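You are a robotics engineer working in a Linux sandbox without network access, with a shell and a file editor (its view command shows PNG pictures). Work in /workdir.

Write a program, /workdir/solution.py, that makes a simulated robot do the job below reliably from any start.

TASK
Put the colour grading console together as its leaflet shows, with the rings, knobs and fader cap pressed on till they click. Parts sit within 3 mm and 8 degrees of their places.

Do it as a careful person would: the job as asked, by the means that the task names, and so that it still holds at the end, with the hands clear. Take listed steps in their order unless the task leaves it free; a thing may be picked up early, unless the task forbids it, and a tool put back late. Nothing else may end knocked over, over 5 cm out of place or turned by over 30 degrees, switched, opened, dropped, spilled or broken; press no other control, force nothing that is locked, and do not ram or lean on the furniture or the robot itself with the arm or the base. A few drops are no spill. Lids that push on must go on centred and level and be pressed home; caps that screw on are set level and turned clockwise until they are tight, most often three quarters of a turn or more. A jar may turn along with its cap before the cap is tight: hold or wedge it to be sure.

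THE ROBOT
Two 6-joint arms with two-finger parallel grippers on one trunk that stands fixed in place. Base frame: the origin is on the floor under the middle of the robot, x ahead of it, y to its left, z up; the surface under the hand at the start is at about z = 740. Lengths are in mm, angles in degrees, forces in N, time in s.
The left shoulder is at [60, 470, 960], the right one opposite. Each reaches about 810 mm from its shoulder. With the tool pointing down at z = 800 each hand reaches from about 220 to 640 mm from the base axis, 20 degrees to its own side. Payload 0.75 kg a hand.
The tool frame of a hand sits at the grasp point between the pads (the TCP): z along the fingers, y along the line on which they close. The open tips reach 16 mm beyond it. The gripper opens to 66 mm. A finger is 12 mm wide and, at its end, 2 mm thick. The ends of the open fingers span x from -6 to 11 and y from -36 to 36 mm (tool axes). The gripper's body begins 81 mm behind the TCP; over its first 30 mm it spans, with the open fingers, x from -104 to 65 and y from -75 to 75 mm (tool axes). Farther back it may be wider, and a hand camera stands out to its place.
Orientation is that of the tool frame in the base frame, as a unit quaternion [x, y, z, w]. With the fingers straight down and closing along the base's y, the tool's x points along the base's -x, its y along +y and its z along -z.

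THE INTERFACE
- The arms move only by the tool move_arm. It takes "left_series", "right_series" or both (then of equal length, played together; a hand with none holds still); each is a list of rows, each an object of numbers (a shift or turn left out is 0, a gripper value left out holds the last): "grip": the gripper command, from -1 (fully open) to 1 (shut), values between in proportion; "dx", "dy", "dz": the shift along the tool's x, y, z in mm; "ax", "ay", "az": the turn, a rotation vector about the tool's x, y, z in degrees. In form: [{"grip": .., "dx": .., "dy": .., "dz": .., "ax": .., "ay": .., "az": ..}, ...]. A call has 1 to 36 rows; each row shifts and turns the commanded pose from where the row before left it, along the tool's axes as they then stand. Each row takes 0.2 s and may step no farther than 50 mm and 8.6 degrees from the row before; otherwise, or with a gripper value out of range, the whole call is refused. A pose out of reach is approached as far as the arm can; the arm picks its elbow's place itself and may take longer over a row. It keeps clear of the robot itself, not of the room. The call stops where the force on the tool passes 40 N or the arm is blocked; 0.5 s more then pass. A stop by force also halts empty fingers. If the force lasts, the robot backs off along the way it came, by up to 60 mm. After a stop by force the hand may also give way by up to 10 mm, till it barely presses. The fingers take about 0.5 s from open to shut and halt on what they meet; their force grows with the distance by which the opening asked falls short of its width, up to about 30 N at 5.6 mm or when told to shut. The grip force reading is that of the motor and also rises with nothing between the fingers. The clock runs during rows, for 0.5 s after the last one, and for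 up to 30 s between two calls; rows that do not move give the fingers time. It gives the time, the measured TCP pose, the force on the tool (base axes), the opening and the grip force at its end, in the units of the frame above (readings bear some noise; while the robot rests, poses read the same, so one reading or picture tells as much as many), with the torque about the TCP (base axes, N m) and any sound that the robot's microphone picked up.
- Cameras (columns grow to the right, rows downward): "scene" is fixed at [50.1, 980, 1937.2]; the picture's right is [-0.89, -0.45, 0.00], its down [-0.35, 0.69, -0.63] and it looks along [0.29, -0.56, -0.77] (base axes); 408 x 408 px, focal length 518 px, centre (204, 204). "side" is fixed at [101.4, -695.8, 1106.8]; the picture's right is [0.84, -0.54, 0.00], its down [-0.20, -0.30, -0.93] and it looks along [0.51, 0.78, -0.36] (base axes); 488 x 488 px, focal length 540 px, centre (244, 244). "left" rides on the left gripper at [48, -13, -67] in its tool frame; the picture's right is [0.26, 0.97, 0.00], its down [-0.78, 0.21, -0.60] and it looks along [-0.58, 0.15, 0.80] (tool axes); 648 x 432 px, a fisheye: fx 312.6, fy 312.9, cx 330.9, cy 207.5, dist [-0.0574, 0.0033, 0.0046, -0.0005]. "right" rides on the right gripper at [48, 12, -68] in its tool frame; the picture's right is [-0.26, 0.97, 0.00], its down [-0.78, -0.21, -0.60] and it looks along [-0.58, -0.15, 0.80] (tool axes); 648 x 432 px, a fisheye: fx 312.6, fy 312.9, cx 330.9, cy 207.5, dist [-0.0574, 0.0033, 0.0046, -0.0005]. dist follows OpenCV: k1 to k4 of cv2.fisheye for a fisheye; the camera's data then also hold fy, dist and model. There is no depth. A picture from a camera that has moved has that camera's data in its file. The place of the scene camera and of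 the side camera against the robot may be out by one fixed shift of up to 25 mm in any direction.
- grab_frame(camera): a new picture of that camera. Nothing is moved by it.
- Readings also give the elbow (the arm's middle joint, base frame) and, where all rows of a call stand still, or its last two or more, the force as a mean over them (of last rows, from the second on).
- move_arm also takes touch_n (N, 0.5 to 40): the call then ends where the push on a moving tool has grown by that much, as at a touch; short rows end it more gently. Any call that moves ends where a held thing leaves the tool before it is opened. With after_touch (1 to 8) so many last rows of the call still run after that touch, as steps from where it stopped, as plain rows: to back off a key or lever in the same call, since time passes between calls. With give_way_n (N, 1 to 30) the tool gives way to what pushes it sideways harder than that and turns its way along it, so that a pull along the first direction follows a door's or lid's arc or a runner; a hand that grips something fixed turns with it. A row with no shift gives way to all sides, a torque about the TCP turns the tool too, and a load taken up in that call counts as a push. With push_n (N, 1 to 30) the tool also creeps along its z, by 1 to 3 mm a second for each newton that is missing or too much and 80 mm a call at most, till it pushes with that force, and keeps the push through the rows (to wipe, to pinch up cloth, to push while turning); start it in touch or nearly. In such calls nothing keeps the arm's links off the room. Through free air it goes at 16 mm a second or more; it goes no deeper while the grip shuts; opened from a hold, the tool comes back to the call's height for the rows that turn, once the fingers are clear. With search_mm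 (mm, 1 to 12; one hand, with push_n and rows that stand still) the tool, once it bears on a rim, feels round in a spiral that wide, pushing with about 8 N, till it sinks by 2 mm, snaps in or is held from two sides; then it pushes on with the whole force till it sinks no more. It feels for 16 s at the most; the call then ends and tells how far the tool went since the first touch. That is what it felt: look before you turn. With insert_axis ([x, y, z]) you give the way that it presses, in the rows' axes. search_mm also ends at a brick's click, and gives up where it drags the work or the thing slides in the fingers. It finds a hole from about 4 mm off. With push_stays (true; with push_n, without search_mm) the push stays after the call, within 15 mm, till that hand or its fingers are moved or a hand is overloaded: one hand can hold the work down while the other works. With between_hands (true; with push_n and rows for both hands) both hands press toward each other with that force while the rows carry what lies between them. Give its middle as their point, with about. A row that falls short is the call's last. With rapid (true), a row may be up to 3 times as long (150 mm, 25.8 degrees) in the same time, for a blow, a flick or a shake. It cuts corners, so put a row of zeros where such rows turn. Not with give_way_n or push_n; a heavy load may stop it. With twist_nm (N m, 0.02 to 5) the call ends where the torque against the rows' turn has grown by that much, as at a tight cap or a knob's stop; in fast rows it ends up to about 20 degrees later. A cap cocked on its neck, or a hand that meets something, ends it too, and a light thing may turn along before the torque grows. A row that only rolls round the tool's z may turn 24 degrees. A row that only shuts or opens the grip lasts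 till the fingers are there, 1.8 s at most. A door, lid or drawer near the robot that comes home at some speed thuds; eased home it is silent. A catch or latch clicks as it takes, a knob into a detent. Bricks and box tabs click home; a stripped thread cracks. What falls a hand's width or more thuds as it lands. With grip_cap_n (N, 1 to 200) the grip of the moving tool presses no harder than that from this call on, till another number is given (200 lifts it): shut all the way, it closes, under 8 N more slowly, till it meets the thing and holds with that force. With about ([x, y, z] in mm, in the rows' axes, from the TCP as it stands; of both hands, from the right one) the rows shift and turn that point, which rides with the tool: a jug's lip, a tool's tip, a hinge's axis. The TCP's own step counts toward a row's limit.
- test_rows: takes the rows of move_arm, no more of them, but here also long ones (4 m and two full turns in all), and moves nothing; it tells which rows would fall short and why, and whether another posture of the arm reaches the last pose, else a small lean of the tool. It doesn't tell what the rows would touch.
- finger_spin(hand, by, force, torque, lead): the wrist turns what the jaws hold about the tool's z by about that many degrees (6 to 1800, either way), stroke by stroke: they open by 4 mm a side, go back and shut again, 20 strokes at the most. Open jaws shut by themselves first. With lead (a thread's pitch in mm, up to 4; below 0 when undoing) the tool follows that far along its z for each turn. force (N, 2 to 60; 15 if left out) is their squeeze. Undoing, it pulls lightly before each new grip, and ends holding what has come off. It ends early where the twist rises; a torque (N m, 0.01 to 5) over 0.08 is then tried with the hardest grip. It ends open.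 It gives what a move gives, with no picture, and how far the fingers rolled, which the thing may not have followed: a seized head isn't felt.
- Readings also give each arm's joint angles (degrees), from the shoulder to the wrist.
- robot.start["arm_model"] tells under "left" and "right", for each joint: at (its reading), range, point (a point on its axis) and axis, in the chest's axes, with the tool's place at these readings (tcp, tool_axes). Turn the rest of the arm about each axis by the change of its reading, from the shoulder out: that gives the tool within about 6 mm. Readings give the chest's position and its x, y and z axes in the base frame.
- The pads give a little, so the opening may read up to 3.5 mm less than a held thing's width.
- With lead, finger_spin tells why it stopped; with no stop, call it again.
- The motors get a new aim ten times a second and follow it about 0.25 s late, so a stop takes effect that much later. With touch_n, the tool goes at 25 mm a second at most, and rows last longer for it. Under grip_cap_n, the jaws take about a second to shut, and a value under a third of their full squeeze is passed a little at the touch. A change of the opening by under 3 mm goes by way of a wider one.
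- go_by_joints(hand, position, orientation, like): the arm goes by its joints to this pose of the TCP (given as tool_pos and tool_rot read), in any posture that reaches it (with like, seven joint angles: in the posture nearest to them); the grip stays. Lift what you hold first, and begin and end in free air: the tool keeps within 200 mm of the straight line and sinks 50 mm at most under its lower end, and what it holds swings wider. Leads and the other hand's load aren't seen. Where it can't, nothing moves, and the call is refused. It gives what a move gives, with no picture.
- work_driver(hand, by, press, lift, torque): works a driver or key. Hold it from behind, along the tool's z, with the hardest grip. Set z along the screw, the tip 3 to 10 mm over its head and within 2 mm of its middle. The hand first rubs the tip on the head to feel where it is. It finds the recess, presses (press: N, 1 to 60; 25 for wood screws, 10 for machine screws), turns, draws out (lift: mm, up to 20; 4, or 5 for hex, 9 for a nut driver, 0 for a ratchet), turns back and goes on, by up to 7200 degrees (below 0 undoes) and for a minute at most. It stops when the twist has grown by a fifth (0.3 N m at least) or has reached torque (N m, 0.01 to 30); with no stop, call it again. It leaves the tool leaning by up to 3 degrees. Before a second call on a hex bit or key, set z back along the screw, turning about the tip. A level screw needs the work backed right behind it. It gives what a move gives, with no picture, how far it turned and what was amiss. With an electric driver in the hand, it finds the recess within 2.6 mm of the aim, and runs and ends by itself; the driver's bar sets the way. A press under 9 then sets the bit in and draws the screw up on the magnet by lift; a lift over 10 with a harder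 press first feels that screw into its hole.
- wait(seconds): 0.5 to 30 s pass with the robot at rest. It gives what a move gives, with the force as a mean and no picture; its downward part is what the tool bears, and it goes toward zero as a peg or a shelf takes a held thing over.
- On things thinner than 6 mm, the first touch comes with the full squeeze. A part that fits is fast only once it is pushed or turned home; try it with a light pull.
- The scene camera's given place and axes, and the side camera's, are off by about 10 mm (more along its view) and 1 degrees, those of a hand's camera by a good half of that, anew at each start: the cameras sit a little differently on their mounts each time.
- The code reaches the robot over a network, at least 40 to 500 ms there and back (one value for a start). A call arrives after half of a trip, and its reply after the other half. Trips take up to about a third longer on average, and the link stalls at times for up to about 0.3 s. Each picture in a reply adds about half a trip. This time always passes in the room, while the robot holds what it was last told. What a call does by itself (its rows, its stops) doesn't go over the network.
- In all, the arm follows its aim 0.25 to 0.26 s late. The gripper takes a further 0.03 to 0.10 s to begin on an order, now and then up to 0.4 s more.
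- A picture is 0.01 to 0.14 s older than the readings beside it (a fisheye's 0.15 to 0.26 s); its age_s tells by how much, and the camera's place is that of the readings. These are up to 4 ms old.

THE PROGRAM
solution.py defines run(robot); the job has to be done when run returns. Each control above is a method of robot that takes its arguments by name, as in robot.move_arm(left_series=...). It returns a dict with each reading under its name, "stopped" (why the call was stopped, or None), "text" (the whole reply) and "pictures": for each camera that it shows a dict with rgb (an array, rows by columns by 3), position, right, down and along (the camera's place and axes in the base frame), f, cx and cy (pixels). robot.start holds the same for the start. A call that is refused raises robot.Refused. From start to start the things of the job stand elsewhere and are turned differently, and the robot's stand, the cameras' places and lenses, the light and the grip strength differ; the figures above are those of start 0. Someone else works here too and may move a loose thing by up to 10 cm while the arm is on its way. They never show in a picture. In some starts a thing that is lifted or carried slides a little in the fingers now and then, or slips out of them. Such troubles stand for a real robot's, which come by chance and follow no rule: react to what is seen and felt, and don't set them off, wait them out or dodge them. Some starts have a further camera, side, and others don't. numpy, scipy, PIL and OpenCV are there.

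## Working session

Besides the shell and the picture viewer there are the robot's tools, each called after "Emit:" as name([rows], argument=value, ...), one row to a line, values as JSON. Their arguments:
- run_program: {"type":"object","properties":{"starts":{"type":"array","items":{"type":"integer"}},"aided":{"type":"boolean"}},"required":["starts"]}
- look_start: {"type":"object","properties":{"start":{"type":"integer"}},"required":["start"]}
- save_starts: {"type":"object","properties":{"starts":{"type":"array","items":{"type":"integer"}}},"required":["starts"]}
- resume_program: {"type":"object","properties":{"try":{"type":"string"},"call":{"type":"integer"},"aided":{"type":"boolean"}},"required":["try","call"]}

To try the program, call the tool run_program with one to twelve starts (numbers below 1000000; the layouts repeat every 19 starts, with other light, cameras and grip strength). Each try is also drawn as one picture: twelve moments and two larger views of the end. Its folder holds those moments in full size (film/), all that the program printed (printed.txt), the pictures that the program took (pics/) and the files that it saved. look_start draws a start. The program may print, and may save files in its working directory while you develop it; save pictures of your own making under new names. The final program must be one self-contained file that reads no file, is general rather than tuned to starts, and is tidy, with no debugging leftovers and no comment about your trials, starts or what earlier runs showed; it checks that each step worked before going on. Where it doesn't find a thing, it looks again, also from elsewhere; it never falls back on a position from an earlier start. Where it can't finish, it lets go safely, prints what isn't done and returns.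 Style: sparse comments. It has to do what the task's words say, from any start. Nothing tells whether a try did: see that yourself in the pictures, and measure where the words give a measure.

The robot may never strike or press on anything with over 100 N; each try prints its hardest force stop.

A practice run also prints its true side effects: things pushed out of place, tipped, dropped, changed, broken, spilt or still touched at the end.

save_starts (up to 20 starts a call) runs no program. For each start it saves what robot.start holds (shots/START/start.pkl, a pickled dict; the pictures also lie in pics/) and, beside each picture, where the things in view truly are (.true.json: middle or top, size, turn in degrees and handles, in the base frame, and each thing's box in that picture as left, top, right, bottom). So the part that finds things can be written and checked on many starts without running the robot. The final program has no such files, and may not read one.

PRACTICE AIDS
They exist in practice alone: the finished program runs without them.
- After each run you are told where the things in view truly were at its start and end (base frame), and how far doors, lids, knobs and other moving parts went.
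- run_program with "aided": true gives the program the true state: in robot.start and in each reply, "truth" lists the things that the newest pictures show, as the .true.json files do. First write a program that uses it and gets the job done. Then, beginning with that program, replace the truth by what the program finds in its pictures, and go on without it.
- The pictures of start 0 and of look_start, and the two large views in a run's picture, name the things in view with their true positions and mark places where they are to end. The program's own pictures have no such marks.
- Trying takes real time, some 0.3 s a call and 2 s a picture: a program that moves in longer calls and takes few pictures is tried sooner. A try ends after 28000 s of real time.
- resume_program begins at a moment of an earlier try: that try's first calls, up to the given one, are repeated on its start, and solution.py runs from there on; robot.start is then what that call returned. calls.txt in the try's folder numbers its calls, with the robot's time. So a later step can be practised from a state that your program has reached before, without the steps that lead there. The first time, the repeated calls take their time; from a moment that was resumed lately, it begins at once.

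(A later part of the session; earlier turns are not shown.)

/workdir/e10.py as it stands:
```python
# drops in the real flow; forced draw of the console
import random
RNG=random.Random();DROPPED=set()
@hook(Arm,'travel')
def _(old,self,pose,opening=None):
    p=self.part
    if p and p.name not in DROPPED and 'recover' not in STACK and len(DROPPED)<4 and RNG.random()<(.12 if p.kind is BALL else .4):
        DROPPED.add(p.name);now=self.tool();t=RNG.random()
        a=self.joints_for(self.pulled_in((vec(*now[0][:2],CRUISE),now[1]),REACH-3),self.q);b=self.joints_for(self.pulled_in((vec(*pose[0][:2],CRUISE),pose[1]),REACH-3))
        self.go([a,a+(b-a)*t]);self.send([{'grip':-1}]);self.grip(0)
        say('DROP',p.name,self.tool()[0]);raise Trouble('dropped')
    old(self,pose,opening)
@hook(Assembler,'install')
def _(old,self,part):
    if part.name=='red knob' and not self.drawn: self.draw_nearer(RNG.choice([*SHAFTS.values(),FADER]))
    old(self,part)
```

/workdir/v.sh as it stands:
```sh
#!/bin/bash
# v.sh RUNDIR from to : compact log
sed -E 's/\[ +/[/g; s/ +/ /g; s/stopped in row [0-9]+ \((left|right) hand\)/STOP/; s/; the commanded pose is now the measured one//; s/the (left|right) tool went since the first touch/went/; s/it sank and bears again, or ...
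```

Emit:
run_program(starts=[204,205,206,207,208,209], aided=true)

```text
start 204: the program ran to its end; ended at 7774 s after 3894 calls; force stops 0; side effects: gp ball on the floor; picture: runs/019_start204/film.png
truly, at the start (base frame, mm): grading console case middle [540.0, -93.0, 763.0], turned -101.0 degrees; trackball middle [460.0, 122.0, 765.0], turned -87.0 degrees; trackball middle [530.0, 126.0, 765.0], turned -87.0 degrees; trackball middle [600.0, 129.0, 765.0], turned -87.0 degrees; black trackball ring middle [629.0, -321.0, 749.0], turned 68.0 degrees; grey trackball ring middle [390.0, -324.0, 749.0], turned 99.0 degrees; white trackball ring middle [487.0, -326.0, 749.0], turned 81.0 degrees; red trim knob middle [523.0, 213.0, 749.0], turned 79.0 degrees; green trim knob middle [643.0, 187.0, 749.0], turned 73.0 degrees; blue trim knob middle [384.0, 110.0, 749.0], turned 82.0 degrees; yellow fader cap middle [601.0, 230.0, 749.0], turned -12.0 degrees; ball rest middle [530.0, 126.0, 744.0], turned -87.0 degrees
truly, at the end (base frame, mm): grading console case middle [540.0, -93.0, 763.0], turned -101.0 degrees; trackball middle [492.0, -180.0, 783.0], turned -95.0 degrees; trackball middle [519.0, 1271.0, 20.0], turned 113.0 degrees; trackball middle [599.0, 130.0, 765.0], turned -87.0 degrees; black trackball ring middle [629.0, -321.0, 749.0], turned 68.0 degrees; grey trackball ring middle [390.0, -324.0, 749.0], turned 99.0 degrees; white trackball ring middle [487.0, -326.0, 749.0], turned 81.0 degrees; red trim knob middle [523.0, 213.0, 749.0], turned 79.0 degrees; green trim knob middle [643.0, 187.0, 749.0], turned 73.0 degrees; blue trim knob middle [384.0, 110.0, 749.0], turned 82.0 degrees; yellow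 fader cap middle [635.0, 239.0, 749.0], turned -13.0 degrees; brass thumb nut middle [440.0, -475.0, 747.0], turned 90.0 degrees; white guide roller middle [433.0, -540.0, 752.0], turned -90.0 degrees; white guide roller middle [491.0, -540.0, 752.0], turned -90.0 degrees; brass thumb nut middle [500.0, -475.0, 747.0], turned 90.0 degrees; steel sprocket middle [556.0, -540.0, 752.0], turned -65.0 degrees

start 205: the program ran to its end; ended at 8883 s after 4712 calls; force stops 0; side effects: none; picture: runs/019_start205/film.png
truly, at the start (base frame, mm): grading console case middle [502.0, -99.0, 763.0], turned -87.0 degrees; trackball middle [382.0, 111.0, 765.0], turned -83.0 degrees; trackball middle [452.0, 119.0, 765.0], turned -83.0 degrees; trackball middle [521.0, 128.0, 765.0], turned -83.0 degrees; black trackball ring middle [693.0, -286.0, 749.0], turned 69.0 degrees; grey trackball ring middle [316.0, -211.0, 749.0], turned 87.0 degrees; white trackball ring middle [589.0, -312.0, 749.0], turned 61.0 degrees; red trim knob middle [502.0, 200.0, 749.0], turned 100.0 degrees; green trim knob middle [628.0, 87.0, 749.0], turned 90.0 degrees; blue trim knob middle [545.0, 236.0, 749.0], turned 88.0 degrees; yellow fader cap middle [679.0, 134.0, 749.0], turned -12.0 degrees; brass thumb nut middle [440.0, -475.0, 747.0], turned 90.0 degrees; brass thumb nut middle [500.0, -475.0, 747.0], turned 90.0 degrees; red film gate middle [575.0, -468.0, 760.0], turned -5.0 degrees; ball rest middle [452.0, 119.0, 744.0], turned -83.0 degrees; white guide roller middle [433.0, -540.0, 752.0], turned -90.0 degrees
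truly, at the end (base frame, mm): grading console case middle [502.0, -99.0, 763.0], turned -87.0 degrees; trackball middle [331.0, -152.0, 760.0], turned -70.0 degrees; trackball middle [476.0, -195.0, 783.0], turned -106.0 degrees; trackball middle [467.0, -5.0, 783.0], turned -94.0 degrees; black trackball ring middle [467.0, -5.0, 781.0], turned 106.0 degrees; grey trackball ring middle [336.0, -142.0, 767.0], turned 123.0 degrees; white trackball ring middle [589.0, -312.0, 749.0], turned 61.0 degrees; red trim knob middle [502.0, 200.0, 749.0], turned 100.0 degrees; green trim knob middle [628.0, 87.0, 749.0], turned 90.0 degrees; blue trim knob middle [545.0, 236.0, 749.0], turned 88.0 degrees; yellow fader cap middle [679.0, 134.0, 749.0], turned -12.0 degrees; brass thumb nut middle [440.0, -475.0, 747.0], turned 90.0 degrees; white guide roller middle [433.0, -540.0, 752.0], turned -90.0 degrees; white guide roller middle [491.0, -540.0, 752.0], turned -90.0 degrees; brass thumb nut middle [500.0, -475.0, 747.0], turned 90.0 degrees; steel sprocket middle [556.0, -540.0, 752.0], turned -65.0 degrees

start 206: the program ran to its end; ended at 431 s after 308 calls; force stops 0; side effects: none; picture: runs/019_start206/film.png
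truly, at the start (base frame, mm): grading console case middle [514.0, -94.0, 763.0], turned -86.0 degrees; trackball middle [433.0, 112.0, 765.0], turned -85.0 degrees; trackball middle [503.0, 118.0, 765.0], turned -85.0 degrees; trackball middle [573.0, 124.0, 765.0], turned -85.0 degrees; black trackball ring middle [613.0, -331.0, 749.0], turned 94.0 degrees; grey trackball ring middle [443.0, -341.0, 749.0], turned 87.0 degrees; white trackball ring middle [533.0, -333.0, 749.0], turned 83.0 degrees; red trim knob middle [521.0, 219.0, 749.0], turned 97.0 degrees; green trim knob middle [645.0, 169.0, 749.0], turned 103.0 degrees; blue trim knob middle [352.0, 88.0, 749.0], turned 89.0 degrees; yellow fader cap middle [616.0, 223.0, 749.0], turned -21.0 degrees; brass thumb nut middle [440.0, -475.0, 747.0], turned 90.0 degrees; brass thumb nut middle [500.0, -475.0, 747.0], turned 90.0 degrees; red film gate middle [575.0, -468.0, 760.0], turned -5.0 degrees; white guide roller middle [433.0, -540.0, 752.0], turned -90.0 degrees
truly, at the end (base frame, mm): grading console case middle [514.0, -94.0, 763.0], turned -86.0 degrees; trackball middle [492.0, -191.0, 783.0], turned -109.0 degrees; trackball middle [484.0, -97.0, 783.0], turned -99.0 degrees; trackball middle [477.0, -2.0, 783.0], turned -100.0 degrees; black trackball ring middle [477.0, -2.0, 781.0], turned 128.0 degrees; grey trackball ring middle [482.0, -311.0, 749.0], turned -80.0 degrees; white trackball ring middle [535.0, -335.0, 749.0], turned 84.0 degrees; red trim knob middle [521.0, 219.0, 749.0], turned 97.0 degrees; green trim knob middle [645.0, 169.0, 749.0], turned 103.0 degrees; blue trim knob middle [352.0, 88.0, 749.0], turned 89.0 degrees; yellow fader cap middle [616.0, 223.0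, 749.0], turned -21.0 degrees; white guide roller middle [433.0, -540.0, 752.0], turned -90.0 degrees; brass thumb nut middle [440.0, -475.0, 747.0], turned 90.0 degrees; white guide roller middle [491.0, -540.0, 752.0], turned -90.0 degrees; brass thumb nut middle [500.0, -475.0, 747.0], turned 90.0 degrees; steel sprocket middle [556.0, -540.0, 752.0], turned -65.0 degrees

start 207: the program ran to its end; ended at 1376 s after 931 calls; force stops 0; side effects: none; picture: runs/019_start207/film.png
truly, at the start (base frame, mm): grading console case middle [503.0, -95.0, 763.0], turned -86.0 degrees; trackball middle [421.0, 109.0, 765.0], turned -85.0 degrees; trackball middle [491.0, 115.0, 765.0], turned -85.0 degrees; trackball middle [561.0, 120.0, 765.0], turned -85.0 degrees; black trackball ring middle [672.0, -313.0, 749.0], turned 67.0 degrees; grey trackball ring middle [357.0, -313.0, 749.0], turned 122.0 degrees; white trackball ring middle [514.0, -305.0, 749.0], turned 69.0 degrees; red trim knob middle [525.0, 202.0, 749.0], turned 91.0 degrees; green trim knob middle [614.0, 182.0, 749.0], turned 78.0 degrees; blue trim knob middle [439.0, 215.0, 749.0], turned 114.0 degrees; yellow fader cap middle [610.0, 229.0, 749.0], turned -14.0 degrees
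truly, at the end (base frame, mm): grading console case middle [500.0, -96.0, 763.0], turned -86.0 degrees; trackball middle [471.0, -99.0, 783.0], turned -116.0 degrees; trackball middle [477.0, -193.0, 783.0], turned -47.0 degrees; trackball middle [464.0, -4.0, 783.0], turned -100.0 degrees; black trackball ring middle [464.0, -4.0, 781.0], turned 102.0 degrees; grey trackball ring middle [471.0, -98.0, 781.0], turned 125.0 degrees; white trackball ring middle [477.0, -193.0, 781.0], turned 75.0 degrees; red trim knob middle [544.0, 25.0, 784.0], turned 77.0 degrees; green trim knob middle [548.0, -23.0, 784.0], turned 38.0 degrees; blue trim knob middle [370.0, 78.0, 749.0], turned 126.0 degrees; yellow fader cap middle [610.0, 229.0, 749.0], turned -14.0 degrees; white guide roller middle [433.0, -540.0, 752.0], turned -90.0 degrees; brass thumb nut middle [440.0, -475.0, 747.0], turned 90.0 degrees; white guide roller middle [491.0, -540.0, 752.0], turned -90.0 degrees; brass thumb nut middle [500.0, -475.0, 747.0], turned 90.0 degrees; steel sprocket middle [556.0, -540.0, 752.0], turned -65.0 degrees

start 208: the program ran to its end; ended at 411 s after 256 calls; force stops 0; side effects: gp ball on the floor; picture: runs/019_start208/film.png
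truly, at the start (base frame, mm): grading console case middle [553.0, -90.0, 763.0], turned -93.0 degrees; trackball middle [445.0, 120.0, 765.0], turned -90.0 degrees; trackball middle [515.0, 120.0, 765.0], turned -90.0 degrees; trackball middle [585.0, 120.0, 765.0], turned -90.0 degrees; black trackball ring middle [619.0, -326.0, 749.0], turned 121.0 degrees; grey trackball ring middle [374.0, -216.0, 749.0], turned 60.0 degrees; white trackball ring middle [518.0, -345.0, 749.0], turned 106.0 degrees; red trim knob middle [382.0, 102.0, 749.0], turned 64.0 degrees; green trim knob middle [632.0, 177.0, 749.0], turned 62.0 degrees; blue trim knob middle [456.0, 193.0, 749.0], turned 108.0 degrees; yellow fader cap middle [529.0, 232.0, 749.0], turned -19.0 degrees; ball rest middle [515.0, 120.0, 744.0], turned -90.0 degrees
truly, at the end (base frame, mm): grading console case middle [553.0, -89.0, 763.0], turned -93.0 degrees; trackball middle [537.0, 817.0, 20.0], turned -94.0 degrees; trackball middle [517.0, -183.0, 783.0], turned -99.0 degrees; trackball middle [583.0, 121.0, 765.0], turned -90.0 degrees; black trackball ring middle [619.0, -326.0, 749.0], turned 121.0 degrees; grey trackball ring middle [374.0, -216.0, 749.0], turned 60.0 degrees; white trackball ring middle [518.0, -345.0, 749.0], turned 106.0 degrees; red trim knob middle [382.0, 102.0, 749.0], turned 64.0 degrees; green trim knob middle [632.0, 177.0, 749.0], turned 62.0 degrees; blue trim knob middle [446.0, 209.0, 749.0], turned 111.0 degrees; yellow fader cap middle [529.0, 232.0, 749.0], turned -19.0 degrees; white guide roller middle [433.0, -540.0, 752.0], turned -90.0 degrees; brass thumb nut middle [440.0, -475.0, 747.0], turned 90.0 degrees; white guide roller middle [491.0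, -540.0, 752.0], turned -90.0 degrees; brass thumb nut middle [500.0, -475.0, 747.0], turned 90.0 degrees; steel sprocket middle [556.0, -540.0, 752.0], turned -65.0 degrees

start 209: the program ran to its end; ended at 1345 s after 940 calls; force stops 2, the hardest at 40 N; side effects: none; picture: runs/019_start209/film.png
truly, at the start (base frame, mm): grading console case middle [488.0, -100.0, 763.0], turned -84.0 degrees; trackball middle [504.0, 117.0, 765.0], turned -93.0 degrees; trackball middle [574.0, 113.0, 765.0], turned -93.0 degrees; trackball middle [644.0, 109.0, 765.0], turned -93.0 degrees; black trackball ring middle [636.0, -288.0, 749.0], turned 94.0 degrees; grey trackball ring middle [399.0, -315.0, 749.0], turned 110.0 degrees; white trackball ring middle [539.0, -309.0, 749.0], turned 102.0 degrees; red trim knob middle [434.0, 145.0, 749.0], turned 115.0 degrees; green trim knob middle [571.0, 234.0, 749.0], turned 87.0 degrees; blue trim knob middle [523.0, 242.0, 749.0], turned 87.0 degrees; yellow fader cap middle [658.0, 182.0, 749.0], turned 6.0 degrees; brass thumb nut middle [440.0, -475.0, 747.0], turned 90.0 degrees; brass thumb nut middle [500.0, -475.0, 747.0], turned 90.0 degrees; red film gate middle [575.0, -468.0, 760.0], turned -5.0 degrees
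truly, at the end (base frame, mm): grading console case middle [486.0, -101.0, 763.0], turned -83.0 degrees; trackball middle [467.0, -198.0, 783.0], turned -126.0 degrees; trackball middle [444.0, -10.0, 783.0], turned -109.0 degrees; trackball middle [455.0, -105.0, 783.0], turned -151.0 degrees; black trackball ring middle [444.0, -10.0, 781.0], turned 119.0 degrees; grey trackball ring middle [456.0, -104.0, 781.0], turned 129.0 degrees; white trackball ring middle [467.0, -199.0, 781.0], turned 118.0 degrees; red trim knob middle [523.0, 23.0, 784.0], turned 109.0 degrees; green trim knob middle [529.0, -25.0, 784.0], turned 103.0 degrees; blue trim knob middle [535.0, -73.0, 784.0], turned 29.0 degrees; yellow fader cap middle [420.0, -43.0, 780.0], turned 127.0 degrees; white guide roller middle [433.0, -540.0, 752.0], turned -90.0 degrees; brass thumb nut middle [440.0, -475.0, 747.0], turned 90.0 degrees; white guide roller middle [491.0, -540.0, 752.0], turned -90.0 degrees; brass thumb nut middle [500.0, -475.0, 747.0], turned 90.0 degrees; steel sprocket middle [556.0, -540.0, 752.0], turned -65.0 degrees
```

```bash
cd /workdir; du -sh runs/019* | tr '\n' ' '; for s in 204 205 206 207 208 209; do echo "== $s"; grep -v -E "held|con |reloc|shade|exam|seat error|seek|went|seated|bottom|fingers (r|l)|heard: snap|leg " runs/019_start$s/out.txt | sed -E 's/ +/ /g; s/call [0-9]+//; s/== //; s/ op .*//' | grep -v "press 2" | head -42 | tr '\n' ';' | cut -c1-1300; echo; done
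```

```text
1.4G	runs/019_start204 1.7G	runs/019_start205 96M	runs/019_start206 193M	runs/019_start207 81M	runs/019_start208 194M	runs/019_start209 == 204
 110 install right trackball ;right trackball: it isn't gripped squarely; 203 DROP right trackball [532.7 -37.2 865.9];right trackball: dropped; 205 search right trackball ; 263 install middle trackball ; 294 l heard: thud, thud; 294 DROP middle trackball [533.2 73.4 868.6];middle trackball: dropped; 296 search middle trackball ; 313 inspect middle trackball ; 322 search middle trackball ; 450 inspect middle trackball ; 459 search middle trackball ; 577 inspect middle trackball ; 586 search middle trackball ; 709 inspect middle trackball ; 718 search middle trackball ; 849 inspect middle trackball ; 858 search middle trackball ; 980 inspect middle trackball ; 989 search middle trackball ; 1113 inspect middle trackball ; 1122 search middle trackball ; 1248 inspect middle trackball ;middle trackball: no hand gets to it; 1260 search middle trackball ; 1385 inspect middle trackball ; 1394 search middle trackball ; 1531 inspect middle trackball ; 1540 search middle trackball ; 1664 inspect middle trackball ; 1673 search middle trackball ; 1793 inspect middle trackball ; 1802 search middle trackball ; 1928 inspect middle trackball ; 1937 search middle trackball ; 2058 inspect middle trackball ; 2067 search middle trackball ; 2201 inspect middle trackball ; 2210 search middle trackball 

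== 205
 104 install right trackball ; 192 install middle trackball ; 235 install left trackball ; 279 install black ring ; 279 inspect black ring ; 288 inspect grey ring ; 298 inspect white ring ; 328 DROP black ring [564.8 -93.1 866.8];black ring: dropped; 331 search black ring ; 339 inspect grey ring ; 348 inspect white ring ; 403 install grey ring ; 429 DROP grey ring [ 408. -147. 870.4];grey ring: dropped; 432 search grey ring ; 478 inspect white ring ;grey ring: it doesn't go on; 641 inspect grey ring ; 649 search grey ring ; 802 inspect white ring ; 816 inspect grey ring ; 826 search grey ring ; 982 inspect white ring ; 996 inspect grey ring ; 1005 search grey ring ; 1170 inspect white ring ; 1184 inspect grey ring ; 1197 search grey ring ; 1353 inspect white ring ; 1368 inspect grey ring ; 1376 search grey ring ; 1538 inspect white ring ; 1553 inspect grey ring ; 1562 search grey ring ; 1667 inspect white ring ; 1680 inspect grey ring ; 1692 search grey ring ; 1750 inspect white ring ; 1764 inspect grey ring ;grey ring: no hand gets to it; 1781 search grey ring ;

== 206
 84 install right trackball ; 132 install middle trackball ; 167 install left trackball ; 197 install black ring ; 197 inspect black ring ; 205 inspect grey ring ; 208 inspect white ring ; 243 install grey ring ; 262 DROP grey ring [ 481.9 -242. 869.7];grey ring: dropped; 265 search grey ring ;Stopped: the grey ring is nowhere to be seen;Not done: grey ring, white ring, red knob, green knob, blue knob, fader cap; 431 END; 431 cpu 79.261347761 pics 80 calls 308;

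== 207
 84 install right trackball ; 158 install middle trackball ; 189 install left trackball ; 223 install black ring ; 223 inspect black ring ; 231 inspect grey ring ; 240 inspect white ring ; 276 install grey ring ; 308 install white ring ; 325 r heard: thud; 326 DROP white ring [ 505.8 -299.2 862.7];white ring: dropped; 328 search white ring ; 364 draw_nearer ; 377 r heard: pop; 390 press 14 [-0.2 0.5 1.1] True; 393 install red knob ; 429 install green knob ; 495 install blue knob ; 516 l heard: thud; 518 DROP blue knob [401.7 103.1 863.6];blue knob: dropped; 520 search blue knob ;blue knob: it doesn't go on;blue knob: it doesn't go on;blue knob: it doesn't go on;blue knob: it doesn't go on;blue knob: it doesn't go on;blue knob: it doesn't go on;blue knob: it doesn't go on;Stopped: the blue knob can't be put in;Not done: blue knob, fader cap; 1376 END; 1376 cpu 48.780409392 pics 167 calls 931;

== 208
 96 install right trackball ;right trackball: it isn't gripped squarely; 189 install middle trackball ; 213 r heard: thud; 213 DROP middle trackball [476.6 58.4 861.8];middle trackball: dropped; 214 r heard: thud; 216 search middle trackball ;Stopped: the middle trackball is nowhere to be seen;Not done: middle trackball, left trackball, black ring, grey ring, white ring, red knob, green knob, blue knob, fader cap; 411 END; 411 cpu 81.052271324 pics 67 calls 256;

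== 209
 81 install right trackball ; 147 install middle trackball ; 206 install left trackball ; 237 install black ring ; 237 inspect black ring ; 245 inspect grey ring ; 249 inspect white ring ; 284 install grey ring ; 314 install white ring ; 344 draw_nearer ; 357 r heard: pop; 369 press 14 [ 1.2 1.7 -0.2] True; 371 install red knob ; 405 install green knob ; 436 install blue knob ; 454 l heard: thud; 455 DROP blue knob [480.7 176. 868.4];blue knob: dropped; 458 search blue knob ; 523 install fader cap ; 597 DROP fader cap [ 460.8 -103.9 868. ];fader cap: dropped; 599 search fader cap ;fader cap: it doesn't go on;fader cap: it doesn't go on;fader cap: it doesn't go on;fader cap: it doesn't go on;fader cap: it doesn't go on; 1206 r stopped in row 2 (right hand): the force on the tool passed its limit at 40 N (the readings are from after the stop); the commanded pose is now the measured one;fader cap: stopped in row 2 (right hand): the force on the tool passed its limit at 40 N (the readings are from after the stop); the commanded pose is now the measured one;fader cap: it doesn't go on;Stopped: the fader cap can't be put in;Not done: fader cap; 1345 END; 1345 cpu 69.937628441 pics 167 calls 940;
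```

```bash
cd /workdir && rm -rf runs/019_start204/pics runs/019_start205/pics runs/019_start204/log.pkl runs/019_start205/log.pkl runs/017*; df -h . | tail -1; ./v.sh 019_start204 100 150 | head -12; ./v.sh 019_start208 90 135 | head -12; ./v.sh 019_start207 362 393; grep -h " held " runs/01[569]*/out.txt | grep -E "op 3[0-9]" | sed 's/.*op //' | sort -n | awk '{a[NR]=$1} END{print a[1],a[int(NR/20)],a[int(NR/2)],a[NR]}'
```

```text
/dev/vda        252G  8.7G   73G  11% /
 110 == install right trackball call 58
 110 leg left cost 10 tilt 26 w 40 head 125 122 [476.5 113.4 761.3] -> [533.0 6.5 780.2] relay 0.8s
 117 #18 reloc 14.7
 126 #19 bottom [-0.2 0.0 0.9 -0.0 -0.0 -0.0 ] mis 0.10 vis 1.00 tool [5.9 -0.4 9.1]
 132 #20 held [0.0 0.1 0.2 0.0 -0.0 -0.0 ] share 0.78 op 38.8
 137 #21 held [0.3 -0.3 -0.0 -0.0 -0.0 0.0 ] share 0.43 op 38.8
 137 #21 con [-0.1 -0.2 0.3 -0.0 ] hits 189 0.79 part off [0.3 0.3 50.7]
 144 #22 held [0.2 0.1 -0.2 -0.0 0.0 0.0 ] share 0.59 op 38.8
 144 #22 con [-0.1 0.1 -0.4 0.0 ] hits 130 0.73 part off [-1.3 0.3 15.6]
 144 seat error [-1.3 0.3 4.6] False
 96 == install right trackball call 58
 96 leg left cost 11 tilt 26 w 40 head 113 122 [519.4 122.7 759.6] -> [531.5 7.7 782.1] relay 0.7s
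 102 #18 reloc 2.8
 109 #19 bottom [0.4 0.0 3.0 0.0 -0.0 0.0 ] mis 0.10 vis 1.00 tool [5.7 -0.7 7.7]
 114 #20 held [-0.2 0.3 -0.4 -0.0 0.0 0.0 ] share 0.69 op 38.6
 118 #21 held [0.2 -0.4 -0.8 -0.0 0.0 0.0 ] share 0.71 op 38.6
 118 #21 con [-0.1 0.0 0.5 0.0 ] hits 161 0.76 part off [1.1 1.5 54.6]
 124 #22 held [0.3 0.0 -0.3 -0.0 0.0 0.0 ] share 0.84 op 38.6
 124 #22 con [0.5 -0.2 -0.1 -0.0 ] hits 99 0.76 part off [-0.4 -0.5 18.0 ]
 124 seat error [-0.4 -0.5 7.0 ] False
 132 #23 con [-0.4 -0.1 -0.2 0.0 ] hits 171 0.82 part off 
 132 #23 seated right trackball True
 364 #68 con [0.2 -0.3 -0.2 -0.2] hits 83 0.76 part off 
 364 exam [0.1 -0.0 0.3] mis 0.36
 364 #68 seated white ring True
 364 == draw_nearer call 304
 364 leg right cost 3 tilt 8 w 57 head -124 -124 [473.6 -99.1 770.3] -> [473.6 -99.1 770.3] 0.0s
 367 #69 con [0.3 -0.4 0.1 0.2] hits 127 0.75 part off 
 367 #69 reloc 0.5
 373 #70 bottom [-0.6 0.6 0.4 0.0 0.0 -0.0 ] mis 0.53 vis 0.95 tool [3.7 -0.1 8.9]
 377 r heard: pop op 56.9 at [464.8 -105.0 794.0 ] F [26.6 15.6 -4.8]
 382 #71 con [-2.9 -1.1 0.4 -0.1] hits 135 0.83 part off 
 388 r heard: snap op 45.0 at [471.9 -100.3 805.9] F [6.4 6.0 4.2]
 390 press 14 [-0.2 0.5 1.1] True
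 393 #72 con [0.0 0.0 -0.1 -0.0 ] hits 116 0.79 part off 
 393 == install red knob call 332
 393 leg left cost 10 tilt 26 w 22 head 136 123 [527.2 200.2 738.4] -> [544.9 22.7 772.2] 0.0s
32.8 33.1 38.3 38.9
```

```bash
cd /workdir && cat parts.txt && wc -l $(cat parts.txt) && cat mk.sh && cat e8.py && cat dev.py | head -120
```

```text
c_geom.py c_pic.py c_console.py c_fing.py c_kin.py c_cal.py c_arm.py c_part.py c_find.py c_cell.py c_plan.py c_work.py
   89 c_geom.py
   95 c_pic.py
  132 c_console.py
   71 c_fing.py
   59 c_kin.py
   86 c_cal.py
  234 c_arm.py
   86 c_part.py
  147 c_find.py
  212 c_cell.py
  114 c_plan.py
  309 c_work.py
 1634 total
#!/bin/bash
cd /workdir; cat $(cat parts.txt) dev.py $1 > solution.py; python -m py_compile solution.py
run0=run
@hook(Assembler,'__init__')
def _(old,self,robot):
    CELL.append(self);old(self,robot)
def run(robot):
    try: run0(Spy(robot));say('END')
    except Exception: say('CRASH',traceback.format_exc()[-900:])
    finally: save(CELL[0],robot);say('cpu',time.process_time(),'pics',len(LOG),'calls',LAST['n'])
# ---- development helpers
import sys,pickle,time,traceback
sys.stdout=open('out.txt','w',buffering=1)
np.set_printoptions(suppress=True,linewidth=200,precision=1,legacy='1.25')
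LOG=[];STACK=[];LAST={};CELL=[]
def hook(cls,name):
    old=getattr(cls,name) if cls else globals()[name]
    def deco(f):
        new=lambda *a,**k:f(old,*a,**k)
        if cls: setattr(cls,name,new)
        else: globals()[name]=new
    return deco
def say(*a): print('%5.0f'%LAST.get('time',0),*a)
@hook(Arm,'note')
def _(old,self,reply):
    old(self,reply);LAST.update(time=reply['time'],reply=reply)
    x=[l for l in reply['text'].split('\n') if l.startswith(('heard','the ','stopped'))]
    if x: say('   ',self.side[0],' | '.join(x)[:230],'op',self.opening,'at',self.tool()[0],'F',vec(*reply[self.side+'_ft_force']))
class Spy:
    def __init__(s,r): s.r=r;s.n=0
    def __getattr__(s,k):
        v=getattr(s.r,k)
        if not callable(v) or k=='Refused': return v
        def f(**kw):
            s.n+=1;LAST['n']=s.n;o=v(**kw)
            if k=='grab_frame':
                LAST['truth']=o.get('truth')
                if 'heard' in o['text']: say('grab',o['text'][:200])
            return o
        return f
@hook(Arm,'look')
def _(old,self):
    p=old(self);c=CELL[0]
    LOG.append(dict(side=self.side,q=p.q,opening=p.opening,tag='/'.join(STACK),rgb=p.rgb.astype(np.uint8),intr=(p.focal,p.centre,p.dist),camera=self.camera(p),mount=self.mount(),console=c.console,truth=LAST.get('truth'),time=LAST['time'],call=LAST['n'],held0=self.held if self.part else None,part=self.part and self.part.name,sits={x.name:x.sits for x in c.parts if x.sits is not None},poses={x.name:x.pose for x in c.parts},table=c.table()))
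    p.n=len(LOG)-1;return p
for nm in ('calibrate','search','inspect','missing','approach','pick','grasp','draw_nearer','set_down','line_up','put_in','press_home','recover','install'):
    def mk(nm):
        @hook(Assembler,nm)
        def _(old,self,*a,**k):
            if nm in('install','search','inspect','draw_nearer'): say('==',nm,getattr(a[0],'name',''),'call',LAST['n'])
            STACK.append(a[0].name[:7] if nm=='install' else nm)
            try: return old(self,*a,**k)
            finally: STACK.pop()
    mk(nm)
@hook(Planner,'next_leg')
def _(old,self):
    t=time.process_time();leg=old(self)
    if leg is None: say('leg none');return
    r,seat,stop=leg;say('leg',r.arm.side,'cost %.0f tilt %d w %d'%(r.cost,r.pick.tilt,r.pick.width),'head %.0f %.0f'%(r.pick.heading,r.place.heading),self.bench.where(self.part)[0],'->',stop[0],'relay' if seat is not self.part.seat else '','%.1fs'%(time.process_time()-t));return leg
@hook(Assembler,'relocate')
def _(old,self,arm,p,part):
    a=self.where(part);r=old(self,arm,p,part);say('#%d reloc'%p.n,round(distance(a,self.where(part)),1) if r else None);return r
@hook(None,'examine')
def _(old,p,cam,kind,starts,*a):
    r=old(p,cam,kind,starts,*a)
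    if STACK[-1] in('put_in','missing'): say('exam',gap(starts[0],r.pose)[:3],'mis %.2f'%r[1])
    if STACK[-1]=='grasp': LOG[p.n]['seen']=r.pose;say('#%d bottom'%p.n,gap(starts[0],r.pose),'mis %.2f vis %.2f'%r[1:],'tool',chain(inverse(chain(cam,inverse(LOG[p.n]['mount']))),chain(r.pose,(kind.pinch*UP,np.eye(3))))[0])
    return r
@hook(None,'fit_shape')
def _(old,*a):
    r=old(*a);LAST['fit']=r;return r
@hook(Assembler,'check_hold')
def _(old,self,arm,p):
    h=arm.held;old(self,arm,p);LOG[p.n]['held']=arm.held;say('#%d held'%p.n,gap(h,arm.held),'share %.2f'%LAST['fit'][1],'op',arm.opening)
@hook(Bench,'fit_console')
def _(old,self,arm,p):
    LAST['con']=f=old(self,arm,p);return f
@hook(Bench,'sight_console')
def _(old,self,arm,p,near):
    c=self.on_console(near);r=old(self,arm,p,near);f=LAST['con'];LOG[p.n]['console1']=self.console
    say('#%d con'%p.n,r and '%s hits %d %.2f'%(gap(c,self.on_console(near))[[0,1,2,5]],f.hits,f.share),'part off',chain(arm.tool(),arm.held)[0]-self.on_console(near)[0] if arm.part else '');return r
@hook(Assembler,'seat_error')
def _(old,self,arm,seat):
    r=old(self,arm,seat);say('seat error',r,arm.clicked);return r
@hook(Assembler,'is_seated')
def _(old,self,arm,p,part):
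    r=old(self,arm,p,part);say('#%d seated'%p.n,part.name,r);return r
@hook(Arm,'seek')
def _(old,self,*a):
    say('seek',a,'call',LAST['n']);return old(self,*a)
def save(cell,robot):
    pickle.dump(dict(log=LOG,cal=cell.cal.__dict__|dict(linkages=None),model=robot.start.get('arm_model'),truth=robot.start.get('truth')),open('log.pkl','wb'))
@hook(Arm,'press')
def _(old,self,n):
    a=self.tool()[0];old(self,n);say('press',n,self.tool()[0]-a,self.clicked)
@hook(None,'ring_shade')
def _(old,p,cam,pose):
    r=old(p,cam,pose);say('#%d shade %.2f'%(p.n,r),pose[0]);return r
@hook(Calibration,'add_fingers')
def _(old,self,side,m,info):
    say('fingers',side,gap(self.mounts[side],m),'shares',np.sort(LAST.pop('sh'))[::-1][:10].round(2).tolist());old(self,side,m,info)
@hook(None,'fit_fingers')
def _(old,*a):
    r=old(*a);LAST.setdefault('sh',[]).append(r[0]);return r
```

```bash
cd /workdir && cat c_work.py
```

```text
# ---------------------------------------------------------------- picking and placing

IN_HAND = vec(0.5, 0.5, 2, 3, 3, 3)   # how stiffly a held part's pose is tied to the last
SLIDES = [vec(0, 0, 0), vec(0, 0, 4), vec(3, 0, 2), vec(-3, 0, 2)]


class Assembler(Bench):

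    def __init__(self, robot):
        super().__init__(robot)
        self.origin = None   # the seat, pose and hold from which the held part was taken
        self.drawn = 0.0     # how far the console has been drawn nearer

    def relocate(self, arm, picture, part):
        """Updates where a part is from a picture taken over it. Tells whether it was seen."""
        if part.sits is None:
            return self.spot(arm, picture, part.kind, part)
        return self.sight_console(arm, picture, part.sits)

    def approach(self, part):
        """Brings a hand over a part, following it if it has been moved. Gives the leg to go."""
        confirmed = False
        for _ in range(8):
            if part.kind is RING:
                self.sort_rings()
            elif self.where(part) is None:
                self.search(part)
            planner, before = Planner(self, part), self.where(part)
            leg = planner.next_leg()
            if leg:
                route, seat, stop = leg
                arm = self.use(route.arm)
                point, R = grasp_pose(part.kind, before, route.pick)
                arm.travel((point + 50 * UP, R), opening=opening_for(route.pick.width))
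                if self.relocate(arm, arm.look(), part) or confirmed:
                    hold = Planner(self, part).hold(arm, self.where(part), route.pick.tilt, route.pick.width)
                    if hold and distance(self.where(part), before) < 18 and abs(hold.heading - route.pick.heading) < 20:
                        return route._replace(pick=hold), seat, stop
                    confirmed = False
                    continue
            elif not planner.reaches_seat():
                self.draw_nearer(part.seat)
                continue
            if part.sits is None:
                self.inspect(part)
                confirmed = part.pose is not None and distance(part.pose, before) < 5
            else:
                arm = self.nearest_arm(before[0])
                self.survey(arm, arm.overlook(before[0], 270))
        raise Trouble("no hand gets to it")

    def draw_nearer(self, seat):
        """Slides the console a little towards the robot, by the ring that is nearest to a seat."""
        rings = [part for part in self.parts if part.kind is RING and part.home()]
        if not rings or self.drawn > 50:
            raise Stuck("the console is out of reach")
        self.drawn += 20
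        ring = min(rings, key=lambda ring: apart(ring.seat, seat))
        _, arm, hold, _ = self.approach(ring)[0]
        self.grasp(ring, arm, hold)
        point, R = arm.tool()
        arm.clicked = True
        arm.line((point - vec(20, 0, 0), R), 4)
        self.let_go(arm, hold.width)
        self.sight_console(arm, arm.look(), ring.seat)
        self.press_home(arm, ring)

    def grasp(self, part, arm, hold):
        """Lowers the fingers round a part and shuts them. Gives the part's pose."""
        kind, pose = part.kind, self.where(part)
        point, R = grasp_pose(kind, pose, hold)
        arm.line((point + 28 * UP, R))
        arm.sink(point, (18, 8, 3, 0))
        picture = arm.look()
        seen = examine(picture, arm.camera(picture), kind, [pose], likeness(picture, kind))
        if seen.misfit < 1.9:
            pose = seen.pose
        elif not (part.doubted and distance(part.doubted, pose) < 3):   # unless it was found here once more
            part.doubted = pose
            raise Trouble("it isn't seen between the fingers")
        off = chain(inverse(arm.tool()), grasp_pose(kind, pose, hold))[0]
        if (abs(off) > (4.5, (arm.opening - hold.width) / 2, 4.5)).any():
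            raise Trouble("the fingers missed it")
        arm.grip(0)
        if abs(arm.opening - hold.width + 1) > 3:
            raise Trouble("it isn't gripped squarely")
        return pose

    def pick(self, part, arm, hold):
        kind, pose = part.kind, self.grasp(part, arm, hold)
        heading = hold.heading + 90 * (hold.width != kind.width)
        arm.held = chain(inverse(arm.tool()), (pose[0], turn(heading * UP)))
        arm.held[0][1] -= chain(arm.held, (kind.pinch * UP, np.eye(3)))[0][1]
        self.origin = part.sits, pose, hold
        arm.part, arm.width = part, arm.opening
        part.pose, part.sits, part.handled = None, None, True
        arm.rise(35)
        self.check_hold(arm, arm.look())

    def check_hold(self, arm, picture):
        """Measures how the part sits in the fingers, and masks it in the picture."""
        if arm.lost():
            raise Trouble("it slipped out of the fingers")
        shape, mount = arm.part.kind.shape, arm.mount()
        held, share, _ = fit_shape(picture, mount, shape, arm.held, IN_HAND, (5, 3, 2, 2))
        if share < 0.3:
            fits = [fit_shape(picture, mount, shape, (arm.held[0] + slide, arm.held[1]), IN_HAND / 4, (14, 9, 5, 3, 2, 2))
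                    for slide in SLIDES]
            held = max([(held, 0.5)] + fits, key=lambda fit: fit[1])[0]
        arm.held = held
        picture.free = picture.free & ~outline_mask(picture, mount, shape, held, 5)

    def tool_over(self, arm, goal, hold):
        """The tool's pose that has the held part upright at a goal."""
        if arm.part.kind is BALL:
            R = tool_frame(hold.heading, -hold.tilt)
            return goal[0] - R @ arm.held[0], R
        yaw = hold.heading + 90 * (hold.width != arm.part.kind.width)
        if arm.part.kind is CAP:
            yaw += wrap(2 * (yaw_of(goal[1]) - yaw)) / 2
        return chain((goal[0], turn(yaw * UP)), inverse(arm.held))

    def let_go(self, arm, width):
        arm.grip(opening_for(width) - 8 * (width == BALL.width))
        arm.part = None
        arm.relax()
        arm.rise(40)

    def set_down(self, arm, goal, hold):
        part = arm.part
        point, R = self.tool_over(arm, goal, hold)
        arm.travel((point + 40 * UP, R))
        self.check_hold(arm, arm.look())
        point, R = self.tool_over(arm, goal, hold)
        arm.line((point + 20 * UP, R))
        arm.sink(point, (10, 3, 0))
        arm.press(2)
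        part.pose = goal
        self.let_go(arm, hold.width)

    def line_up(self, arm, seat, hold):
        """Brings the held part to just over its seat, going by the pictures on the way."""
        kind = arm.part.kind

        def goal():
            return self.tool_over(arm, self.on_console(seat + kind.meets * UP), hold)

        for _ in range(6):
            hold = Planner(self, arm.part).hold(arm, self.on_console(seat + kind.seated * UP), hold.tilt, hold.width)
            if hold is None:
                raise Trouble("its seat is out of this hand's reach")
            point, R = goal()
            arm.travel((point + 38 * UP, R))
            picture = arm.look()
            self.check_hold(arm, picture)
            if not self.sight_console(arm, picture, seat):
                arm.rise(90)
                picture = arm.look()
                self.check_hold(arm, picture)
                self.sight_console(arm, picture, seat)
                continue
            if distance(goal(), (point, R)) > 14:
                continue
            point, R = goal()
            arm.line((point + 22 * UP, R))
            arm.sink(point, (13, 7, 3))
            picture = arm.look()
            self.check_hold(arm, picture)
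            if self.sight_console(arm, picture, seat) and distance(goal(), arm.tool()) < 5:
                if distance(goal(), arm.tool()) > 1.5:
                    arm.sink(goal()[0], (2.5,))
                if distance(goal(), arm.tool()) < 2.5:
                    return hold
            arm.rise(25)
        raise Trouble("it can't be lined up with its seat")

    def seat_error(self, arm, seat):
        return chain(arm.tool(), arm.held)[0] - self.on_console(seat + arm.part.kind.seated * UP)[0]

    def put_in(self, arm, seat, hold):
        part, kind = arm.part, arm.part.kind
        for _ in range(3):
            hold = self.line_up(arm, seat, hold)
            arm.clicked = False
            if kind is BALL:
                arm.shift((1.5 - self.seat_error(arm, seat)[2]) * UP)
                break
            arm.seek(14, 5)
            off = self.seat_error(arm, seat)
            if arm.clicked or np.linalg.norm(off[:2]) < 6 and off[2] < 0.45 * kind.meets:
                break
            arm.relax()
            arm.rise(30)
        else:
            raise Trouble("it doesn't go on")
        part.sits = seat
        self.let_go(arm, hold.width)
        picture = arm.look()
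        if self.sight_console(arm, picture, seat) and not self.is_seated(arm, picture, part) and not arm.clicked:
            part.sits = None
            raise Trouble("it didn't stay in its seat")
        if kind is not BALL:
            self.press_home(arm, part)

    def press_home(self, arm, part):
        """Presses on a seated part with the fingertips till it clicks."""
        for newtons in (14, 22, 30):
            if arm.clicked:
                return
            arm.grip(45 if part.kind is RING else 6)
            R = arm.tool()[1]
            lowest = min((TIP_BACK, TIP_FRONT), key=lambda tip: R[2] @ tip) * (1, 0, 1)
            point = self.where(part)[0] + part.kind.shape.height * UP - R @ lowest
            arm.line((point + 18 * UP, R))
            arm.sink(point, (9, 4, 1))
            arm.press(newtons)
            arm.rise(30)
            self.sight_console(arm, arm.look(), part.sits)
        if not arm.clicked:
            print(f"{part.name}: pressed hard, but no click was heard")

    def is_seated(self, arm, picture, part):
        pose, camera, guide = self.where(part), arm.camera(picture), likeness(picture, part.kind)
        if part.kind in (RING, CAP):
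            seen = examine(picture, camera, part.kind, [pose], guide)
            return seen.misfit < 2 and distance(seen.pose, pose) < 3
        radius, heights = (9, (12, 17)) if part.kind is BALL else (2.5, (2, 6, 10))   # a knob covers its shaft
        at = picture.pixels(np.vstack([pose[0] + radius * circle(8) + z * UP for z in heights]), camera)
        return np.percentile(sample(guide, at[None]), 30) > 0.3

    def recover(self, arm):
        """Gets a hand empty and clear after a step has failed."""
        if arm.part and arm.lost():
            arm.part = None
        if arm.part:
            seat, pose, hold = self.origin
            arm.rise(20)
            if seat is None:
                self.set_down(arm, pose, hold)
            else:
                self.put_in(arm, seat, hold)
        if not arm.parked:
            arm.grip(66 if arm.tool()[0][2] > CRUISE - 30 else min(arm.opening + 12, 66))
            arm.rise(max(CRUISE - 30 - arm.tool()[0][2], 1))

    def install(self, part):
        troubles, muddled = 0, False
        while muddled or not part.home():
            try:
                if muddled:
                    for arm in self.arms:
                        self.recover(arm)
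                    muddled = False
                    continue
                route, seat, stop = self.approach(part)
                self.pick(part, route.arm, route.pick)
                if seat is None:
                    self.set_down(route.arm, stop, route.place)
                else:
                    self.put_in(route.arm, seat, route.place)
            except Trouble as trouble:
                print(f"{part.name}: {trouble}")
                troubles, muddled = troubles + 1, True
                if troubles > 7:
                    raise Stuck(f"the {part.name} can't be put in")

    def missing(self):
        """Looks over the console, and gives the parts that aren't seen in their seats."""
        unseen = list(self.parts)
        for x, swing in ((-80, 0), (60, 0), (-40, 50), (40, 50)):
            if unseen:
                point = self.on_console(vec(x, 10, 0))[0]
                arm = self.nearest_arm(point)
                picture = self.survey(arm, arm.overlook(point, 220, swing))
                unseen = [part for part in unseen if not self.is_seated(arm, picture, part)]
        return unseen

    def assemble(self):
        for arm in self.arms:
            self.calibrate(arm)
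        for _ in range(3):
            for part in self.parts:
                self.install(part)
            missing = self.missing()
            if not missing:
                return
            for part in missing:
                print(f"{part.name}: not seen in its seat")
                part.sits = None

    def stand_back(self):
        """Leaves both hands empty and clear of the work, as far as that can be done."""
        for arm in self.arms:
            for step in (self.recover, Arm.park):
                try:
                    step(arm)
                except (Trouble, Stuck, arm.robot.Refused) as reason:
                    print(f"{arm.side} hand: {reason}")


def run(robot):
    job = Assembler(robot)
    try:
        job.assemble()
    except (Trouble, Stuck, robot.Refused) as reason:
        print(f"Stopped: {reason}")
    job.stand_back()
    undone = [part.name for part in job.parts if not part.home()]
    print("Not done: " + ", ".join(undone) if undone else "The console is assembled.")
```

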